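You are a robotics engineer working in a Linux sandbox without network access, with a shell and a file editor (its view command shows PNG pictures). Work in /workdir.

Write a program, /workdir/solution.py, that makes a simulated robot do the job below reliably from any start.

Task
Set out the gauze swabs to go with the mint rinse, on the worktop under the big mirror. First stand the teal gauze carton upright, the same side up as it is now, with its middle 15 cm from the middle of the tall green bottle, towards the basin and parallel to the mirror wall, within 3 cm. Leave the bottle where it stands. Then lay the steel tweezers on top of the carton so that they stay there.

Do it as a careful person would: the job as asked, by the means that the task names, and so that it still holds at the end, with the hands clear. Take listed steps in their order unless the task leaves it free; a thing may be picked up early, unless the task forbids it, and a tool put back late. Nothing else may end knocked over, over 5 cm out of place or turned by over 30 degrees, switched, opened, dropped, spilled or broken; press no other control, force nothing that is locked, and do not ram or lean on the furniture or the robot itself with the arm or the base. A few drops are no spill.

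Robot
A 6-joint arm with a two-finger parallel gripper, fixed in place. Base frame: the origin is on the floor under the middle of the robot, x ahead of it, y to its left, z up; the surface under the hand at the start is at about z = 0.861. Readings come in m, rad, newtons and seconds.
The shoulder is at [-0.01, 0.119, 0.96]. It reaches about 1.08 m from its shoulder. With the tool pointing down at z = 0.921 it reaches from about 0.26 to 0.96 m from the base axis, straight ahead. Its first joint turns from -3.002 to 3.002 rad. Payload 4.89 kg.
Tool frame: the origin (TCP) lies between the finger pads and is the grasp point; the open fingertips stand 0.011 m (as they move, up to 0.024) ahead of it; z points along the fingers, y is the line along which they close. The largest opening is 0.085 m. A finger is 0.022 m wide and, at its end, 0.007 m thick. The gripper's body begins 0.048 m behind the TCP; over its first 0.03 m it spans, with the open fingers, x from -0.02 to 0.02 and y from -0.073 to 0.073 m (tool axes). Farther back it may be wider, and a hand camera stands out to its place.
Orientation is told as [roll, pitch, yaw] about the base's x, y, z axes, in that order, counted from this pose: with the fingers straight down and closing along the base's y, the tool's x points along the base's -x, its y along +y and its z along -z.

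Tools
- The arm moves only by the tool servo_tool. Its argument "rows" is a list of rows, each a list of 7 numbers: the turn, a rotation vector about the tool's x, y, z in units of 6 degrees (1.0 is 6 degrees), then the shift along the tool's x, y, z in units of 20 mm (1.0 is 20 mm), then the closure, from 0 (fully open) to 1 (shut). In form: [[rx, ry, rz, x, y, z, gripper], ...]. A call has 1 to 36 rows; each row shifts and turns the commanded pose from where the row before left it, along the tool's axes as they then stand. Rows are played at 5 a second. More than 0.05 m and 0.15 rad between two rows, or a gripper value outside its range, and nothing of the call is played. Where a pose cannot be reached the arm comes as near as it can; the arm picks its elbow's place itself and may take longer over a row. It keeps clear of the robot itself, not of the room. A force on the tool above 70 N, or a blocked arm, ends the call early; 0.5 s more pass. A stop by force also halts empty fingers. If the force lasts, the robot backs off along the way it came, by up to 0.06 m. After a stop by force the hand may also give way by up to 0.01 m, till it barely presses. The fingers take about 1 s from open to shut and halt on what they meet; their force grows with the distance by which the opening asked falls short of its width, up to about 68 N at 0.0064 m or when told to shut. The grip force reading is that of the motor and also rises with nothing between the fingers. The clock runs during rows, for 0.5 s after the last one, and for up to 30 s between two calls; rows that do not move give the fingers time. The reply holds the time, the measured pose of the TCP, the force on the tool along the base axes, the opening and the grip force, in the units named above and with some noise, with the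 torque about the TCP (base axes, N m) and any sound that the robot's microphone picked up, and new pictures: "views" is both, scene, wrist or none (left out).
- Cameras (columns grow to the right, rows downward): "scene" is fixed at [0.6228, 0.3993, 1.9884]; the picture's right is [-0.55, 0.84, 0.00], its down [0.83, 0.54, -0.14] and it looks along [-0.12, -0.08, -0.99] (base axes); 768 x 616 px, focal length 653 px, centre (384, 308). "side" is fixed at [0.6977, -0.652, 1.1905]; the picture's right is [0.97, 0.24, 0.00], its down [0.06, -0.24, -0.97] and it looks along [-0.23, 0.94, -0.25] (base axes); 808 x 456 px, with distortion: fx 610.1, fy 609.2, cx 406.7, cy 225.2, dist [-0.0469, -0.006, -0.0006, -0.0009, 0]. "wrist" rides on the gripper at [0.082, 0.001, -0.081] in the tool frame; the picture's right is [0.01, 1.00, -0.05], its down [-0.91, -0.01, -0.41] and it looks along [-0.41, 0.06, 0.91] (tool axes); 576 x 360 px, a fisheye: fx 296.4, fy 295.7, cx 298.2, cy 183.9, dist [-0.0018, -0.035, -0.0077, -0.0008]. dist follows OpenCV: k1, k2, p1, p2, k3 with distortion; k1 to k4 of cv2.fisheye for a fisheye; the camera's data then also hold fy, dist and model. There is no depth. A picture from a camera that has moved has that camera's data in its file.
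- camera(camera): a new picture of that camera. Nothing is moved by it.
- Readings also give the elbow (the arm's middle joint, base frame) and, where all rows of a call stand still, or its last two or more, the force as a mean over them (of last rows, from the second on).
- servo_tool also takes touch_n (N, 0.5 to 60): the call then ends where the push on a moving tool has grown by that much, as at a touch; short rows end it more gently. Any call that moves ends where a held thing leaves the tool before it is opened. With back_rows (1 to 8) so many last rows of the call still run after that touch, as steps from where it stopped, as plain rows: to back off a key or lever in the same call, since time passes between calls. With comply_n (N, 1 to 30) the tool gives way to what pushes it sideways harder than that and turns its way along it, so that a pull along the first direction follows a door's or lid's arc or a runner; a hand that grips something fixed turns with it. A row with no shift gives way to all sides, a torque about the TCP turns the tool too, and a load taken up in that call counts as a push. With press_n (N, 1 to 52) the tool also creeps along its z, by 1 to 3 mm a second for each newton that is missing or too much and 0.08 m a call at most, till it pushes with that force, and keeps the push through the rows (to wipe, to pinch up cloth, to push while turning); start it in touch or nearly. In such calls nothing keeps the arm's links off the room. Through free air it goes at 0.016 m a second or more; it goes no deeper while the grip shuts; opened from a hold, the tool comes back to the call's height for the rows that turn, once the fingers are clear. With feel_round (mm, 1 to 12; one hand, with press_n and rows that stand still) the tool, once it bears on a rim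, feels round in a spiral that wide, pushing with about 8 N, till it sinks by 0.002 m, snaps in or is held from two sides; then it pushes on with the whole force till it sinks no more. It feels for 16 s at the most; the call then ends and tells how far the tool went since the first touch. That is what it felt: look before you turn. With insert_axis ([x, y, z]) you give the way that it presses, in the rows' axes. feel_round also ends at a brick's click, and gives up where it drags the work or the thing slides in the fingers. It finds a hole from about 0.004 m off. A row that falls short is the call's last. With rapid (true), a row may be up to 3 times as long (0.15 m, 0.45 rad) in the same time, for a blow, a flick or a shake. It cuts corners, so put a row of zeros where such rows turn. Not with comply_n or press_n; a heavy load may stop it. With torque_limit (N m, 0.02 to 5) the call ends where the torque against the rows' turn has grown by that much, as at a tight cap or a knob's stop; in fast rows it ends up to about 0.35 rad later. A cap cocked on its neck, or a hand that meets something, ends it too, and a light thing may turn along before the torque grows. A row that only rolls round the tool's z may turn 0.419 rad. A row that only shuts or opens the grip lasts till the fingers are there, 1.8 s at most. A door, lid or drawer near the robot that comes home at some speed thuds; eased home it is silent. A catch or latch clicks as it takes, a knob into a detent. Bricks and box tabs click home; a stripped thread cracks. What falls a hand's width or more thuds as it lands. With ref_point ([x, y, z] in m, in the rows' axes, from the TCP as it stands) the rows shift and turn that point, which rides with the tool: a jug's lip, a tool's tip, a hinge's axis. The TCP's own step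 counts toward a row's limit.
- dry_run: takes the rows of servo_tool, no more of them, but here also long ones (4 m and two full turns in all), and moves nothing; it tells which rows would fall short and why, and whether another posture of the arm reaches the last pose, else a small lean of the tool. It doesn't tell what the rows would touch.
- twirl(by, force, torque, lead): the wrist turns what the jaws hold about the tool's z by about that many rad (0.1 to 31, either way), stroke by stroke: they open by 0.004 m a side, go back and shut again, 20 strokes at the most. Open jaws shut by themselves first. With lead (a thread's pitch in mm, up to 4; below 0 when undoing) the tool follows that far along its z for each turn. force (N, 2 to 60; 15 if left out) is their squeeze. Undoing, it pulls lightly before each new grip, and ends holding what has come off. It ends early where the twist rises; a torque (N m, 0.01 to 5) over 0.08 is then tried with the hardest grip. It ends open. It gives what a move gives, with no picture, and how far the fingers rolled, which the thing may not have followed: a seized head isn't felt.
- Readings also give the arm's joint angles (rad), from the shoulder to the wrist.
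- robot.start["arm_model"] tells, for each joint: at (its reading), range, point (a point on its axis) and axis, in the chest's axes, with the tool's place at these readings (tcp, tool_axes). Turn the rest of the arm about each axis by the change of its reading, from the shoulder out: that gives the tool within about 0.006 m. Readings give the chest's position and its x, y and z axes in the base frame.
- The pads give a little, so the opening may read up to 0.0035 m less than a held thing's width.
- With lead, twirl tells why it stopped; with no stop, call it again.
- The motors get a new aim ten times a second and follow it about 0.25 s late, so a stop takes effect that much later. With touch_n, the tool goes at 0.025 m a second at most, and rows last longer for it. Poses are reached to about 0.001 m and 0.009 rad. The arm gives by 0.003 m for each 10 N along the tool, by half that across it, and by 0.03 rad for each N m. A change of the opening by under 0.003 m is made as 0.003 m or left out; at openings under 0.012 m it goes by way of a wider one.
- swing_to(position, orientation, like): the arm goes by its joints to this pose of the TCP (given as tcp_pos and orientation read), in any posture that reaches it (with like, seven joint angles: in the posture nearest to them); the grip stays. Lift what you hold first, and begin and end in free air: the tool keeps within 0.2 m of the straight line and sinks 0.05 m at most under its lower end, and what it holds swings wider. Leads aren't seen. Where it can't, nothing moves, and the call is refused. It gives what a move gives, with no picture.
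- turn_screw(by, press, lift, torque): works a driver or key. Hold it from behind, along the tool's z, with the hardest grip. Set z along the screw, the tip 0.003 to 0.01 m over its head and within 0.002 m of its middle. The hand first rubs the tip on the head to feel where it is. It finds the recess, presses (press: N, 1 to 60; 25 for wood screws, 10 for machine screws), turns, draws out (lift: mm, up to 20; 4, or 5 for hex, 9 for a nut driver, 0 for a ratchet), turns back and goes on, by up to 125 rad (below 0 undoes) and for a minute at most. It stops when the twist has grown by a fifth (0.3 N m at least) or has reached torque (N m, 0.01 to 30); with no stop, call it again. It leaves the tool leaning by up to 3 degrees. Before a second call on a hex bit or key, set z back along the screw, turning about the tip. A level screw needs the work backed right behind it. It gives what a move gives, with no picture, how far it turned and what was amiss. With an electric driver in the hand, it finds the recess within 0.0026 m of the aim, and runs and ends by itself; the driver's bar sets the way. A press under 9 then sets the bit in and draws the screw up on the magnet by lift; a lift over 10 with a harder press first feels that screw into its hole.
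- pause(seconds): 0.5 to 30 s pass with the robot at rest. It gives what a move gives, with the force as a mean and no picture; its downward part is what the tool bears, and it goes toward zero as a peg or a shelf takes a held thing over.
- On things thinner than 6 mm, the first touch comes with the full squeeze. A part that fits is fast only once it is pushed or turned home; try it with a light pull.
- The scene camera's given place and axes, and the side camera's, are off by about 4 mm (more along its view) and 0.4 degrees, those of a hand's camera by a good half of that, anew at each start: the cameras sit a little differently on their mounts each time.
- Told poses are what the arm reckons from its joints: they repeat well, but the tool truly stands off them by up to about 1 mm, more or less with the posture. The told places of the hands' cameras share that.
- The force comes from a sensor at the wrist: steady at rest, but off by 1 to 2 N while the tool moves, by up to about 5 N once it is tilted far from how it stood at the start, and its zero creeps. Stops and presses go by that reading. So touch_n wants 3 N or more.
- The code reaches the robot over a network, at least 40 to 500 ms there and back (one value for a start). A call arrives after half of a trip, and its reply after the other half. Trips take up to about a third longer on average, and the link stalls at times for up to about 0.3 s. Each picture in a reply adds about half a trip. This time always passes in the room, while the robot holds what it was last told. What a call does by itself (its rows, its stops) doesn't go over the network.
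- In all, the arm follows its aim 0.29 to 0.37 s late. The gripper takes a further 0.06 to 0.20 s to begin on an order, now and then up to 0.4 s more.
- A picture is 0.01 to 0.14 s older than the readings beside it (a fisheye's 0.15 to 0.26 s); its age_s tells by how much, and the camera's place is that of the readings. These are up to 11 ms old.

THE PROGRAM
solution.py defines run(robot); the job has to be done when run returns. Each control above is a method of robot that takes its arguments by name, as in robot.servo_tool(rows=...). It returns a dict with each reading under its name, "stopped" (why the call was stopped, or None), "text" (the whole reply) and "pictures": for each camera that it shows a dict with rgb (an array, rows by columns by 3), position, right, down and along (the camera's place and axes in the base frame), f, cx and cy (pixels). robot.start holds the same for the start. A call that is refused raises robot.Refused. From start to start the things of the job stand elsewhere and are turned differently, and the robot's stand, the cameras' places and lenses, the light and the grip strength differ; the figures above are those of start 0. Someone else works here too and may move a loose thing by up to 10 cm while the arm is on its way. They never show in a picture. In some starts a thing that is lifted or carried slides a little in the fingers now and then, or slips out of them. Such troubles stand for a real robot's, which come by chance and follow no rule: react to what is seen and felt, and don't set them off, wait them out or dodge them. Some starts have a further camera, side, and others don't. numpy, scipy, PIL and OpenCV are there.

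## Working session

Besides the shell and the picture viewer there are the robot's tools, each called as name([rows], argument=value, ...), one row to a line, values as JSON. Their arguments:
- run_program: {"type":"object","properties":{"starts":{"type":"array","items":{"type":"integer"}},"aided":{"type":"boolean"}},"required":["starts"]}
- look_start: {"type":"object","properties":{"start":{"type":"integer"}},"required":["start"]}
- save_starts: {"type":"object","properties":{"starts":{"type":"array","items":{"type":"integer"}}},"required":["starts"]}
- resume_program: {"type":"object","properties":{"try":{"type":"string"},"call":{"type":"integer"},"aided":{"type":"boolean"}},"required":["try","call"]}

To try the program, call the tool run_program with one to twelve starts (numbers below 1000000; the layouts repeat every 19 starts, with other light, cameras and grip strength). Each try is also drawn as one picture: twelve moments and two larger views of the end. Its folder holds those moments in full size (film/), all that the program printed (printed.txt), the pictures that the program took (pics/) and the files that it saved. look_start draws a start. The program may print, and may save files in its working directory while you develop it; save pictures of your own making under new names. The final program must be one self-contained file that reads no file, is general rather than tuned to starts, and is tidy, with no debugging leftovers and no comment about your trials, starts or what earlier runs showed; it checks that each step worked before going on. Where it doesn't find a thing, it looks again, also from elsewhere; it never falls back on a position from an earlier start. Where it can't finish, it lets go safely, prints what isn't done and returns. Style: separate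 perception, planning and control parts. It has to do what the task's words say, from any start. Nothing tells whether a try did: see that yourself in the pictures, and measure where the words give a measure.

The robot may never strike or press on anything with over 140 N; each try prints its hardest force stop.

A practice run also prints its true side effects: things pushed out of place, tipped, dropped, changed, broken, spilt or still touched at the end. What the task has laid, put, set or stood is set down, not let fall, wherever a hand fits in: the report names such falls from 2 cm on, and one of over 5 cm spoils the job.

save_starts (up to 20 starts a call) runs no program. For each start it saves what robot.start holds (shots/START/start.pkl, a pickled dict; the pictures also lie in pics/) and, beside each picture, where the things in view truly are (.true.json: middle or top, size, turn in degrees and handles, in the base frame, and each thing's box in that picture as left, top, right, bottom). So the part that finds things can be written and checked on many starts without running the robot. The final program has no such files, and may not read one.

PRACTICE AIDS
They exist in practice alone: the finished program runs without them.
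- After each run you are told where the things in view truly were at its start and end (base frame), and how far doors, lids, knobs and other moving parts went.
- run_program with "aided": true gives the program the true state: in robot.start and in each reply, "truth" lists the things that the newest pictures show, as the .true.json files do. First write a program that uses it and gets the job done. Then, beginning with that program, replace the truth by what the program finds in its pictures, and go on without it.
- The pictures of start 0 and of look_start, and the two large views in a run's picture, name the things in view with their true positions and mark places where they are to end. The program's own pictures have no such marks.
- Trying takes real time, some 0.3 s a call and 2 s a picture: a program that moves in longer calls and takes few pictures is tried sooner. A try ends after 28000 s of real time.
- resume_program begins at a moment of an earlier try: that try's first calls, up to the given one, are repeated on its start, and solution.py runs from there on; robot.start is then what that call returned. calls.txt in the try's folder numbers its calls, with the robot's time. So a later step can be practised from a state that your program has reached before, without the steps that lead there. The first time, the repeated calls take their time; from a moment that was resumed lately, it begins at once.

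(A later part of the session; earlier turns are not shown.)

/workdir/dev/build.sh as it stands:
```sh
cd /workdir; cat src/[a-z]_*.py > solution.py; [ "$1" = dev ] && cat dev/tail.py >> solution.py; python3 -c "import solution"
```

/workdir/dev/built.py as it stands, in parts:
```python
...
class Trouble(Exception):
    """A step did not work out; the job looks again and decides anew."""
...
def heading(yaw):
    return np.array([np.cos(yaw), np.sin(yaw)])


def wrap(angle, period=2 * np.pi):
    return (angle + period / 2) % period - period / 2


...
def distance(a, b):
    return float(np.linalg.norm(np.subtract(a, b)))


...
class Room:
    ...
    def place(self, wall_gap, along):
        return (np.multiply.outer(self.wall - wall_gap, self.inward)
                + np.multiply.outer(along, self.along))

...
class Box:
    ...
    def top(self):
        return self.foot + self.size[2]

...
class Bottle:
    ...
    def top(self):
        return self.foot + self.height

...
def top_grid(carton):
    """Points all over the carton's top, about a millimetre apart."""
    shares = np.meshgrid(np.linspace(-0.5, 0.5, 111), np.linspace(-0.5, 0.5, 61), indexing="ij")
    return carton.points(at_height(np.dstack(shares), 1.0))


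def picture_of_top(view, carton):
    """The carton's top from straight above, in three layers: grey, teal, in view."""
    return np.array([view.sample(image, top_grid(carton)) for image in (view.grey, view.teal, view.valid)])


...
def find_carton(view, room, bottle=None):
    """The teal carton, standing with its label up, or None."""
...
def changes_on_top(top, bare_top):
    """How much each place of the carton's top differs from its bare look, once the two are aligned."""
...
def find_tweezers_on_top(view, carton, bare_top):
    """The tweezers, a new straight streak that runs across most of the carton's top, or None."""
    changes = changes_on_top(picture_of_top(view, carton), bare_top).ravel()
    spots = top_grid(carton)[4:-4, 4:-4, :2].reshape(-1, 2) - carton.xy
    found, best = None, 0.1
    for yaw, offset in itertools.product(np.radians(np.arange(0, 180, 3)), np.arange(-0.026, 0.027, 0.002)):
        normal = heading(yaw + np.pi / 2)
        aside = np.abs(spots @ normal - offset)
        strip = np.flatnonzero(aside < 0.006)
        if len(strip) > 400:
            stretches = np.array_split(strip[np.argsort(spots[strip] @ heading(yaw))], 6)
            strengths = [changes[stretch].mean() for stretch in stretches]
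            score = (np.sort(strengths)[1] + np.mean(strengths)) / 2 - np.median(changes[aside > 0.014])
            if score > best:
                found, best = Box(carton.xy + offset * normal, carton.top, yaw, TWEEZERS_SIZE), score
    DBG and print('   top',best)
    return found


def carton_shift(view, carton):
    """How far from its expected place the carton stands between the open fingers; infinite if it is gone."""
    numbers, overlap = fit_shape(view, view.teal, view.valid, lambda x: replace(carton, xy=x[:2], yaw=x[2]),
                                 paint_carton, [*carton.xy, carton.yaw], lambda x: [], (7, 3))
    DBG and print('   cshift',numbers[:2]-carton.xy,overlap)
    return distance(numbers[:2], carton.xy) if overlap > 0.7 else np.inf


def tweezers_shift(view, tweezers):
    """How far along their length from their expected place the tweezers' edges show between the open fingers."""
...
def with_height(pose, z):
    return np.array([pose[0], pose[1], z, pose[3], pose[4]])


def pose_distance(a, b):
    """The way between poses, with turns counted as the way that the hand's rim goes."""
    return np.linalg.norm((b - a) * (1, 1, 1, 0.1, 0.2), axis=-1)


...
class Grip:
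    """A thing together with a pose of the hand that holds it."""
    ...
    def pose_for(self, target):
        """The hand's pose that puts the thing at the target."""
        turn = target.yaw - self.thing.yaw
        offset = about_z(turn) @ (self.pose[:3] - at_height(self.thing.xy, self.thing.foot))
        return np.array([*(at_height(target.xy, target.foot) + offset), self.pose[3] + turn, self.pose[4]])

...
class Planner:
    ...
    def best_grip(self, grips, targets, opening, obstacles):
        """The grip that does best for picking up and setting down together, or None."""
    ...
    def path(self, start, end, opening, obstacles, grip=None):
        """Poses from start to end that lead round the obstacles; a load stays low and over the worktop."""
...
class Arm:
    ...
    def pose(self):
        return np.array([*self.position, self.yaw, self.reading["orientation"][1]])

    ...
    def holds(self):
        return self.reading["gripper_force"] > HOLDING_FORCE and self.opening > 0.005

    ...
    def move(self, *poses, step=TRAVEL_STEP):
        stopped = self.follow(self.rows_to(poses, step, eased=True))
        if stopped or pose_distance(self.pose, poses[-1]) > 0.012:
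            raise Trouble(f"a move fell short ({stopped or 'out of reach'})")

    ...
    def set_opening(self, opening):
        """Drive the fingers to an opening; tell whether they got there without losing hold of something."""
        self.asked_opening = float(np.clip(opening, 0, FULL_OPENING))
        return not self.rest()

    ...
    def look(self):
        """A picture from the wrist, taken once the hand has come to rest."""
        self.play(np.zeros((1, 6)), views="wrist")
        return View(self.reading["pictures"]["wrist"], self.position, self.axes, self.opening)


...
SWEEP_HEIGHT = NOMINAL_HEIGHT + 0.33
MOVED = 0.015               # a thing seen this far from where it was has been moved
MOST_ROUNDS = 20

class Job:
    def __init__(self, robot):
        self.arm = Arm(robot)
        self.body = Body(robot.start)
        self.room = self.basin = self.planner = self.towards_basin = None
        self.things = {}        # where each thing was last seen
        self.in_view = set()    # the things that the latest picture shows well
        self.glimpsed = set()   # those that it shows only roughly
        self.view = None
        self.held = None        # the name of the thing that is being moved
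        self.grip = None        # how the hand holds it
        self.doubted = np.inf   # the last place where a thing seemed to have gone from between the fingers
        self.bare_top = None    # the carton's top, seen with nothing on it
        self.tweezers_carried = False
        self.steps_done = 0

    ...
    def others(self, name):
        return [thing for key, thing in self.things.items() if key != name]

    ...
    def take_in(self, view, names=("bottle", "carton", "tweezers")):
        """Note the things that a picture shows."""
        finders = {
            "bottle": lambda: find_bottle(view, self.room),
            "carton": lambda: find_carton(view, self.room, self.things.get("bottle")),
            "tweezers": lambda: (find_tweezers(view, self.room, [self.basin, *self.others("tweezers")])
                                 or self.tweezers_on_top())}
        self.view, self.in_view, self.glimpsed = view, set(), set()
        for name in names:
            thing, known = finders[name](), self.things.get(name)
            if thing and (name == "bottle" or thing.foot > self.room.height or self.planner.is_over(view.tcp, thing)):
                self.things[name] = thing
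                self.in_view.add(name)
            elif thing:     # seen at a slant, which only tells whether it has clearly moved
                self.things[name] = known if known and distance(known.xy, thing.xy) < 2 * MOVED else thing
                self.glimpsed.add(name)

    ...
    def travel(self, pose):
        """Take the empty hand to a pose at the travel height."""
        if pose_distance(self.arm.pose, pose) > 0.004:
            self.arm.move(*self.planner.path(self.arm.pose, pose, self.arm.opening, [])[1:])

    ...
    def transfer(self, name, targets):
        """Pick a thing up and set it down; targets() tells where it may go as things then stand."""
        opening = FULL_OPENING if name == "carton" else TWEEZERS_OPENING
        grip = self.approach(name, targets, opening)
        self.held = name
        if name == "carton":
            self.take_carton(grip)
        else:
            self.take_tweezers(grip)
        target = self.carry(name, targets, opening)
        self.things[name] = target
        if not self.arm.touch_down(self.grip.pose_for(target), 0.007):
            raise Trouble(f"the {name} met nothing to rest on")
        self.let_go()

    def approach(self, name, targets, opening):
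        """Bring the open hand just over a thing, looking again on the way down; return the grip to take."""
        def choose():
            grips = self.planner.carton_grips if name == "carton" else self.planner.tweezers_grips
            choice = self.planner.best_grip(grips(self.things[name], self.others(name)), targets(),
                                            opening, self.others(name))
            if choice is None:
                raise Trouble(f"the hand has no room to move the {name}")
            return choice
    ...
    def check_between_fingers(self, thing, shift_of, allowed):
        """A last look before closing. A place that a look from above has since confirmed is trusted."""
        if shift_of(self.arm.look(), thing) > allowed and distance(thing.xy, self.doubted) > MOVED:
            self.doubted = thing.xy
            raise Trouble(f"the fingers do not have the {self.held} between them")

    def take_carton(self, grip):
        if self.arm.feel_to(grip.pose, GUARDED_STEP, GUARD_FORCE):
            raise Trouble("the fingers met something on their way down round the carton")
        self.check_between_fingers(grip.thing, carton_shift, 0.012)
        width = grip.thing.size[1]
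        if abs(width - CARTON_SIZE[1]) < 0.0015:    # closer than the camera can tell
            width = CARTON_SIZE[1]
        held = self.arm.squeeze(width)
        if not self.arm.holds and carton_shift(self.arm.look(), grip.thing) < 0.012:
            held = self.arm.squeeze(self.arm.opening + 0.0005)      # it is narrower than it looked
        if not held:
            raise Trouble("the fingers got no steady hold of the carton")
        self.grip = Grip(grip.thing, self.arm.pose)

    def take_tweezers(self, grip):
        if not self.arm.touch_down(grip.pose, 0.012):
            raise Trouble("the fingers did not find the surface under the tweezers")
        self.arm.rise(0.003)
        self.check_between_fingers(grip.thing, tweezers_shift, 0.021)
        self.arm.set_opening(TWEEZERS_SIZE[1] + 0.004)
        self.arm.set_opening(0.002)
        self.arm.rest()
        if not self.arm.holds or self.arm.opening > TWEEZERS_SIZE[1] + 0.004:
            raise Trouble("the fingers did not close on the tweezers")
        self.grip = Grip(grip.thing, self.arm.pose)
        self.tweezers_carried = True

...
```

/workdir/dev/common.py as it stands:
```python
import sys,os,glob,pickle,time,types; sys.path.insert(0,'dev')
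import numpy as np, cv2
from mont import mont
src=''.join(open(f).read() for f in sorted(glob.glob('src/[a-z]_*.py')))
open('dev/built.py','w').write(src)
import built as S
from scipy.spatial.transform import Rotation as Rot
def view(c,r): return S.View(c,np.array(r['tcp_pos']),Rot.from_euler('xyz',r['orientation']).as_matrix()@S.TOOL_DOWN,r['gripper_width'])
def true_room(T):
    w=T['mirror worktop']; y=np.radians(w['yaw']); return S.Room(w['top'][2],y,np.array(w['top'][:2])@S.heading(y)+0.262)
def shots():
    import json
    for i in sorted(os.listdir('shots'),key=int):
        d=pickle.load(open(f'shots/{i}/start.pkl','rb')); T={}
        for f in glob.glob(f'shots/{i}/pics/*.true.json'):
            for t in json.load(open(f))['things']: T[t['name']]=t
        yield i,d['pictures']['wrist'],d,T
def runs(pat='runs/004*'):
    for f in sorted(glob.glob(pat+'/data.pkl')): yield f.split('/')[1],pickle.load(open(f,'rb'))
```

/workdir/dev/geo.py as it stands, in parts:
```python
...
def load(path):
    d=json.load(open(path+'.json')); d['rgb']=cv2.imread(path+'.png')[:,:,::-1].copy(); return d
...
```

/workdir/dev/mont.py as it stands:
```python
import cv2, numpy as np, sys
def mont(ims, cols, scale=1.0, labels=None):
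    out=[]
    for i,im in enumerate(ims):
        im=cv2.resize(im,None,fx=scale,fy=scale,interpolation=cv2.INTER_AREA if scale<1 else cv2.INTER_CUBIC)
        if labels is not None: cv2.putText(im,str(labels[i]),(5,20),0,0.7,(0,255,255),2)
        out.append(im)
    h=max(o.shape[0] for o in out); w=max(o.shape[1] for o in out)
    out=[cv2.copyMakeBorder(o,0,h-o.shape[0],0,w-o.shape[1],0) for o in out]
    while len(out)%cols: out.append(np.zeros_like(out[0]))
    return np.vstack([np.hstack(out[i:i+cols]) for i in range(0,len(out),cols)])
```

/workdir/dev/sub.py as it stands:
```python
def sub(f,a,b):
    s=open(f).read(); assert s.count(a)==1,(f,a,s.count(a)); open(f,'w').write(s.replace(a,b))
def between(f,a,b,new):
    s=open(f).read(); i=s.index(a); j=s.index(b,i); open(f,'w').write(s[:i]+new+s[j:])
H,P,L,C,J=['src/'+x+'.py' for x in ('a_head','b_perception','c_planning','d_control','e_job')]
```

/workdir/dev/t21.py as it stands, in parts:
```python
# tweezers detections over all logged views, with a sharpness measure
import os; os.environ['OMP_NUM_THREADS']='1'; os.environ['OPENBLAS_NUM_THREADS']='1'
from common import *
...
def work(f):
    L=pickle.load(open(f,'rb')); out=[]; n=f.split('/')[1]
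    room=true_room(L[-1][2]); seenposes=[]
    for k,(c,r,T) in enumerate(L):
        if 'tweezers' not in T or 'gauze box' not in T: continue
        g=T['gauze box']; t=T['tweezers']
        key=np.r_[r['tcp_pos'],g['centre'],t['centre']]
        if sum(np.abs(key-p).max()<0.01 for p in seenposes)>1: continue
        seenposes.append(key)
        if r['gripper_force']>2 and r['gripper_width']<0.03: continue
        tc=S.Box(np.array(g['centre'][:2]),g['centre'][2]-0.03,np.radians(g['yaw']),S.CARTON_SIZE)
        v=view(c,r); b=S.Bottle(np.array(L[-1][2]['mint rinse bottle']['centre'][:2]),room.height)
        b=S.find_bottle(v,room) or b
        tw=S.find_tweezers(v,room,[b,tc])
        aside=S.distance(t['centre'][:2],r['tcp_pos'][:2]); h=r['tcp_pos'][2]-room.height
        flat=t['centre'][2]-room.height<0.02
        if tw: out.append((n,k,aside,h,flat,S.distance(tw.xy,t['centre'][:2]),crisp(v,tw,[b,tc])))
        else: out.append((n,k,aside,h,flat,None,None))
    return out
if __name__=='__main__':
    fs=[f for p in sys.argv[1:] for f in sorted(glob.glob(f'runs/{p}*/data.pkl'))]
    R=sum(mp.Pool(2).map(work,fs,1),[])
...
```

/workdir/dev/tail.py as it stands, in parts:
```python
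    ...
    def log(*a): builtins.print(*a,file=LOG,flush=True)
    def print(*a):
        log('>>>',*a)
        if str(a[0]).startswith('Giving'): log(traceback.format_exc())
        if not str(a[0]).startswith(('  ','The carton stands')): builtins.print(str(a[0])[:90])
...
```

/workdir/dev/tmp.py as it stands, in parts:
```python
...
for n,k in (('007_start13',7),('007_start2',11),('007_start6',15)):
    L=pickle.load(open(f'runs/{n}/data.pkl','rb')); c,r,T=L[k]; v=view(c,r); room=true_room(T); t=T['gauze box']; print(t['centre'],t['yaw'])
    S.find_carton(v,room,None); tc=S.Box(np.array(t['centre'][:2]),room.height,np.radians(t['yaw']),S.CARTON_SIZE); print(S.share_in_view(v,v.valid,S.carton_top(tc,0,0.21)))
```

View /workdir/dev/a.png

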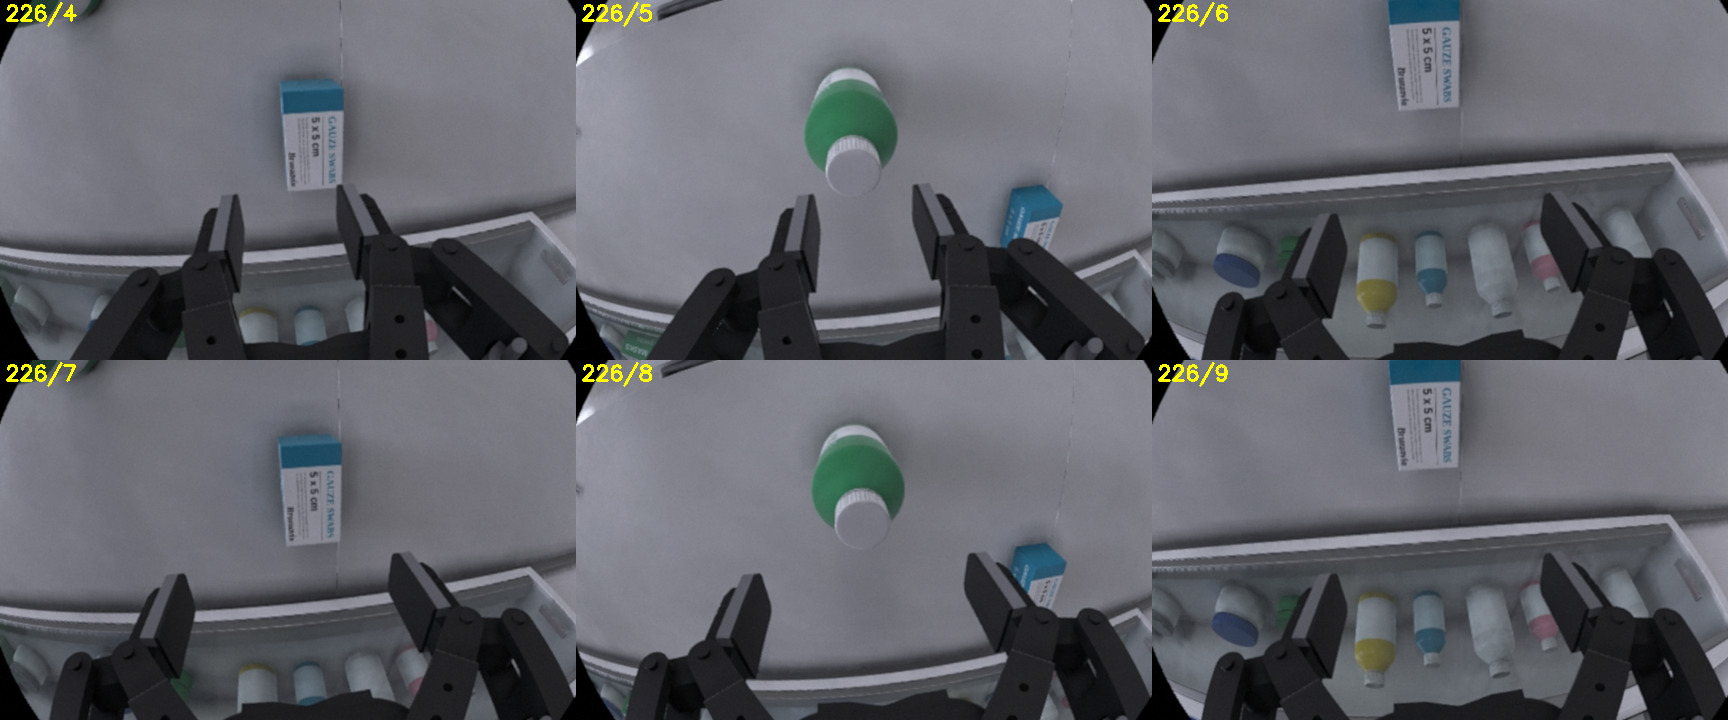

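```bash
cd /workdir && cat > dev/e23.py <<'E'
import sys; sys.path.insert(0,'dev')
from sub import *
between(J,'    def approach(','    def take_carton','''    def choose_grip(self, name, targets, opening):
        """The best grip for this move, passing over those that have already been tried twice."""
        find_grips = self.planner.carton_grips if name == "carton" else self.planner.tweezers_grips
        grips = find_grips(self.things[name], self.others(name))
        fresh = [(cost, grip) for cost, grip in grips
                 if sum(pose_distance(grip.pose, pose) < 0.006 for pose in self.tried_grips) < 2]
        for options in (fresh, grips):
            grip = self.planner.best_grip(options, targets(), opening, self.others(name))
            if grip:
                self.tried_grips.append(grip.pose)
                return grip
        raise Trouble(f"the hand has no room to move the {name}")

    def approach(self, name, grip, opening):
        """Bring the open hand just over a thing, looking again on the way down; return the refined grip."""
        self.arm.set_opening(opening)
        self.travel(with_height(grip.pose, self.planner.travel_height))
        grip = self.refine(name, grip)
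        self.arm.move(with_height(grip.pose, grip.pose[2] + 0.06))
        grip = self.refine(name, grip)
        if name not in self.in_view:
            self.doubt(grip.thing, f"the hand no longer finds the {name} under it")
        self.arm.move(with_height(grip.pose, grip.pose[2] + 0.045))
        return grip

    def refine(self, name, grip):
        """Take a new look and fit the grip to it."""
        bottle = self.things["bottle"]
        self.take_in(self.arm.look())
        thing = self.things[name]
        shift, turn = distance(thing.xy, grip.thing.xy), wrap(thing.yaw - grip.thing.yaw, np.pi)
        if max(shift, distance(self.things["bottle"].xy, bottle.xy)) > CLEARLY_MOVED:
            raise Trouble("things are no longer where they were")
        if shift > SAME_PLACE or abs(turn) > 0.2:
            self.doubt(grip.thing, f"the {name} may have moved")
            return grip
        thing = replace(thing, yaw=grip.thing.yaw + turn)
        return Grip(thing, grip.pose_for(thing))

    def doubt(self, thing, reason):
        """Break off to look from above, unless such a look has already confirmed this very place."""
        if distance(thing.xy, self.doubted) > SAME_PLACE:
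            self.doubted = thing.xy
            raise Trouble(reason)

''')
sub(J,'''        grip = self.approach(name, targets, opening)
''','''        grip = self.approach(name, self.choose_grip(name, targets, opening), opening)
''')
sub(J,'''        self.check_between_fingers(grip.thing, carton_shift, 0.012)
''','''        if carton_shift(self.arm.look(), grip.thing) > 0.012:
            self.doubt(grip.thing, "the fingers do not have the carton between them")
''')
sub(J,'''        self.check_between_fingers(grip.thing, tweezers_shift, 0.021)
''','''        if tweezers_shift(self.arm.look(), grip.thing) > 0.021:
            self.doubt(grip.thing, "the fingers do not have the tweezers between them")
''')
sub(J,'''MOVED = 0.015               # a thing seen this far from where it was has been moved
''','''SAME_PLACE, CLEARLY_MOVED = 0.015, 0.03     # distances between two sightings of a thing
''')
sub(J,'< 2 * MOVED else thing','< CLEARLY_MOVED else thing')
sub(J,'''        self.doubted = np.inf   # the last place where a thing seemed to have gone from between the fingers
''','''        self.tried_grips = []
        self.doubted = np.inf   # the last place from which a thing seemed to have gone
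''')
E
python3 dev/e23.py && bash dev/build.sh dev && grep -n "[^_]MOVED" src/*.py; grep -h ">>>    \(tshift\|top\)" runs/018*/log.txt runs/017*/log.txt | tr '\n' ' ' | sed 's/>>> *//g' | cut -c1-1500; echo; grep -h ">>>    slid" runs/01[678]*/log.txt | awk '{printf "%.2f ",$3}'; echo; for r in runs/018* runs/017*; do grep -A3 cshift $r/log.txt | awk '/a0.05/{print $(NF)}' | tail -1; done | tr '\n' ' '
```

```text
tshift -0.00399999999999992 122.46138610839844 top 0.26921204 tshift 8.326672684688674e-17 80.35263061523436 top 0.20560537 tshift -0.0019999999999999185 100.93794555664064 top 0.22449708 tshift -0.08399999999999999 7.206701660156252 tshift -0.00399999999999992 100.26363220214844 top 0.26247093 tshift 8.326672684688674e-17 104.47854614257811 top 0.23028015 tshift -0.00399999999999992 96.6602996826172 top 0.258668 tshift -0.0019999999999999185 99.8187210083008 tshift -0.0019999999999999185 98.76469726562502 top 0.27230138 tshift 0.002000000000000085 106.65572662353514 top 0.28064728 tshift -0.00399999999999992 102.81303253173829 top 0.12409064 tshift -0.0019999999999999185 102.35355682373049 top 0.21193759 

0.00 0.00 0.00 0.00 0.00 0.10 0.10 0.10 0.41 0.00 0.00 0.01 0.01 0.01 0.00 0.00 0.00 0.01 0.00 0.02 0.01 0.01 0.00 0.39 0.00 0.00 0.00 0.01 0.00 0.00 0.00 0.00 0.00 0.00 0.00 0.00 0.48 0.00 0.00 0.52 0.00 0.00 0.00 0.00 0.00 0.01 0.00 0.01 0.01 0.00 0.07 0.17 0.00 0.01 0.00 0.00 0.00 0.00 0.00 0.01 0.00 0.00 0.00 0.00 0.00 0.00 0.00 0.00 0.00 0.00 0.00 0.00 0.00 0.00 0.00 0.00 0.00 0.00 0.00 0.00 0.00 0.00 0.00 0.00 0.00 0.01 0.00 0.00 0.00 0.00 0.00 0.35 0.00 0.02 
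g11.6 g6.6 g8.4 g10.8 g6.6 g11.5 g14.9 g9.4 g6.0 g15.2 g7.6 
```

```bash
cd /workdir && cat > dev/t23.py <<'E'
from common import *
S.DBG=True
ims=[];lab=[]
for n in sys.argv[1:]:
    L=pickle.load(open(f'runs/{n}/data.pkl','rb')); room=true_room(L[-1][2])
    v=view(*L[-1][:2]); c=S.find_carton(v,room)
    k=max(i for i,(p,r,T) in enumerate(L[:-1]) if r['tcp_pos'][2]>room.height+0.2 and S.distance(r['tcp_pos'][:2],c.xy)<0.07 and T['tweezers']['centre'][2]<room.height+0.02)
    v0=view(*L[k][:2]); c0=S.find_carton(v0,room); b=S.picture_of_top(v0,c0); t=S.picture_of_top(v,c)
    print(n,k,S.find_tweezers_on_top(v,c,b))
    ch=np.pad(S.changes_on_top(t,b),4)
    im=np.hstack([b[0]*150,t[0]*150,ch*600]).clip(0,255).astype(np.uint8)
    ims+=[L[-1][0]['rgb'][:,:,::-1].copy(),cv2.resize(np.dstack([im]*3),(576,360),interpolation=0)]; lab+=[n,'']
cv2.imwrite('dev/a.png',mont(ims,2,1,lab))
E
python3 dev/t23.py 017_start48 018_start215
```

```text
   top 0.12396869
017_start48 14 Box(xy=array([0.51422031, 0.11249319]), foot=np.float64(0.9108405870648006), yaw=np.float64(0.15707963267948966), size=(0.15, 0.017, 0.008))
   top 0.2046088
018_start215 24 Box(xy=array([ 0.84148951, -0.01224001]), foot=np.float64(0.9125993239361188), yaw=np.float64(0.10471975511965978), size=(0.15, 0.017, 0.008))
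```

View /workdir/dev/a.png

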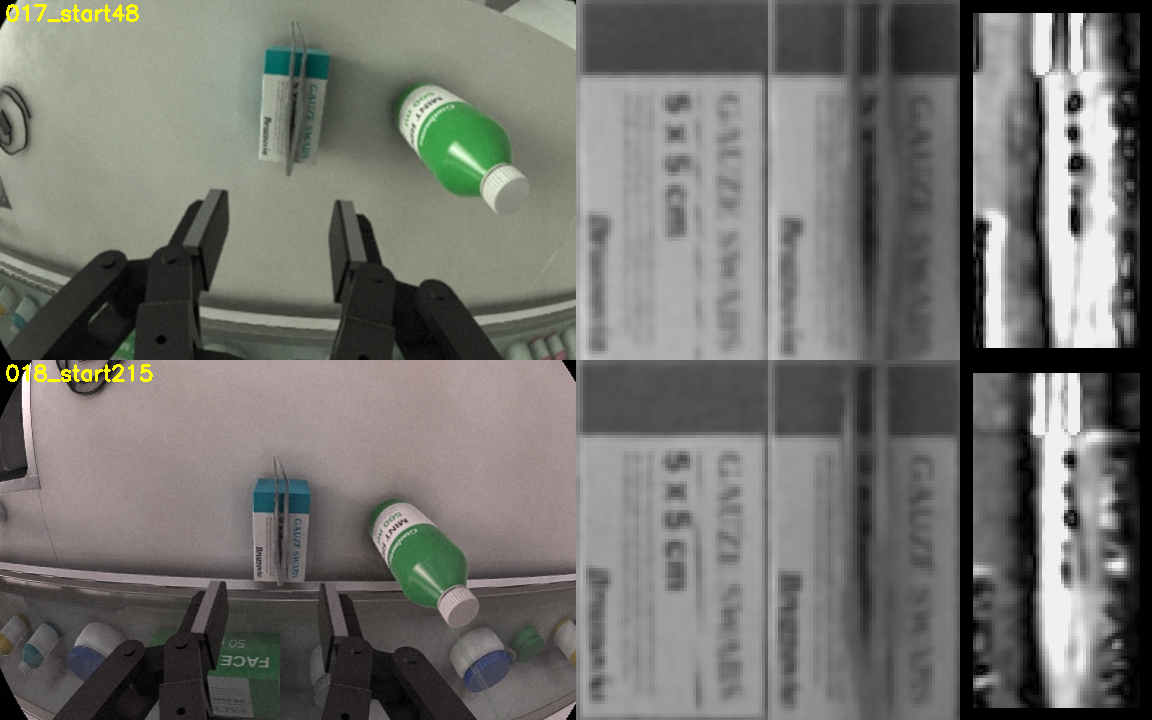

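```bash
cd /workdir && cat > dev/t24.py <<'E'
import os; os.environ['OMP_NUM_THREADS']='1'; os.environ['OPENBLAS_NUM_THREADS']='1'
from common import *
import multiprocessing as mp, itertools
cv2.setNumThreads(1)
def work(f):
    L=pickle.load(open(f,'rb')); room=true_room(L[-1][2]); out=[]
    for k,(p,r,T) in enumerate(L):
        if 'gauze box' not in T or 'tweezers' not in T or (len(out)>7 and k<len(L)-1): continue
        g=T['gauze box']['centre']
        if r['tcp_pos'][2]<room.height+0.09 or r['gripper_force']>2 or S.distance(r['tcp_pos'][:2],g[:2])>0.1: continue
        v=view(p,r); c=S.find_carton(v,room)
        if c: out.append((k,T['tweezers']['centre'][2]>room.height+0.05,S.picture_of_top(v,c),c))
    return f.split('/')[1],out
def changes(top,bare,hp):
    def layers(picture):
        shade = np.log(np.maximum(picture[0], 0.1))
        return np.array([cv2.GaussianBlur(layer, (0, 0), 1.2) for layer in (shade, picture[1])])
    now, before, options = layers(top), layers(bare), []
    for shift in itertools.product(range(-3, 4), repeat=2):
        shade, teal = (now - np.roll(before, shift, axis=(1, 2)))[:,4:-4,4:-4]
        change = np.abs(shade - (cv2.GaussianBlur(shade,(0,0),hp) if hp else np.median(shade))) + 0.5 * np.abs(teal)
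        options.append(np.minimum(change, 0.4) * (top[2] * bare[2])[4:-4, 4:-4])
    return min(options, key=np.mean)
def score(ch,carton,qs=(50,25)):
    ch=ch.ravel(); spots = S.top_grid(carton)[4:-4, 4:-4, :2].reshape(-1, 2) - carton.xy; best=np.zeros(len(qs))
    for yaw, offset in itertools.product(carton.yaw+np.radians(np.arange(0, 180, 10)), np.arange(-0.026, 0.027, 0.004)):
        aside = np.abs(spots @ S.heading(yaw + np.pi / 2) - offset); strip = np.flatnonzero(aside < 0.006)
        if len(strip) > 400:
            st = [ch[s].mean() for s in np.array_split(strip[np.argsort(spots[strip] @ S.heading(yaw))], 6)]
            best=np.maximum(best,(np.sort(st)[1] + np.mean(st)) / 2 - np.percentile(ch[aside > 0.014],qs))
    return best
def ev(a):
    n,out=a; res=[]
    for i,(k,on,t,c) in enumerate(out):
        bs=[o for o in out[:i] if not o[1]]
        for b in ([bs[0]] if bs and not on else bs[-1:]):
            res.append((n,k,on,np.concatenate([score(changes(t,b[2],hp),c) for hp in (0,12)])))
    return res
if __name__=='__main__':
    fs=[f for p in ('007','008','016','017','018') for f in sorted(glob.glob(f'runs/{p}*/data.pkl'))]
    P=mp.Pool(2); D=P.map(work,fs,1); R=sum(P.map(ev,D,1),[])
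    np.set_printoptions(precision=3,suppress=True)
    pos=np.array([r[3] for r in R if r[2]]); neg=np.array([r[3] for r in R if not r[2]])
    print(len(pos),len(neg)); print(np.sort(pos,0)[:4]); print(np.sort(neg,0)[-4:])
E
time python3 dev/t24.py
```

```text
29 155
[[0.1   0.189 0.1   0.136]
 [0.103 0.197 0.106 0.142]
 [0.121 0.207 0.106 0.145]
 [0.137 0.238 0.107 0.15 ]]
[[0.077 0.084 0.07  0.083]
 [0.078 0.086 0.077 0.091]
 [0.08  0.094 0.102 0.118]
 [0.091 0.137 0.105 0.13 ]]
real	0m49.176s
user	1m33.218s
sys	0m0.932s
```

```bash
cd /workdir && cat > dev/e24.py <<'E'
import sys; sys.path.insert(0,'dev')
from sub import *
sub(P,'found, best = None, 0.1\n','found, best = None, 0.14\n')
sub(P,'''            score = (np.sort(strengths)[1] + np.mean(strengths)) / 2 - np.median(changes[aside > 0.014])
''','''            beside = np.percentile(changes[aside > 0.014], 25)      # one side may lie in their shadow
            score = (np.sort(strengths)[1] + np.mean(strengths)) / 2 - beside
''')
E
python3 dev/e24.py && bash dev/build.sh dev && python3 -c "print([(s,s%19) for s in (226,323,306,308,311,313,315,319,320,322)])"
```

```text
[(226, 17), (323, 0), (306, 2), (308, 4), (311, 7), (313, 9), (315, 11), (319, 15), (320, 16), (322, 18)]
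```

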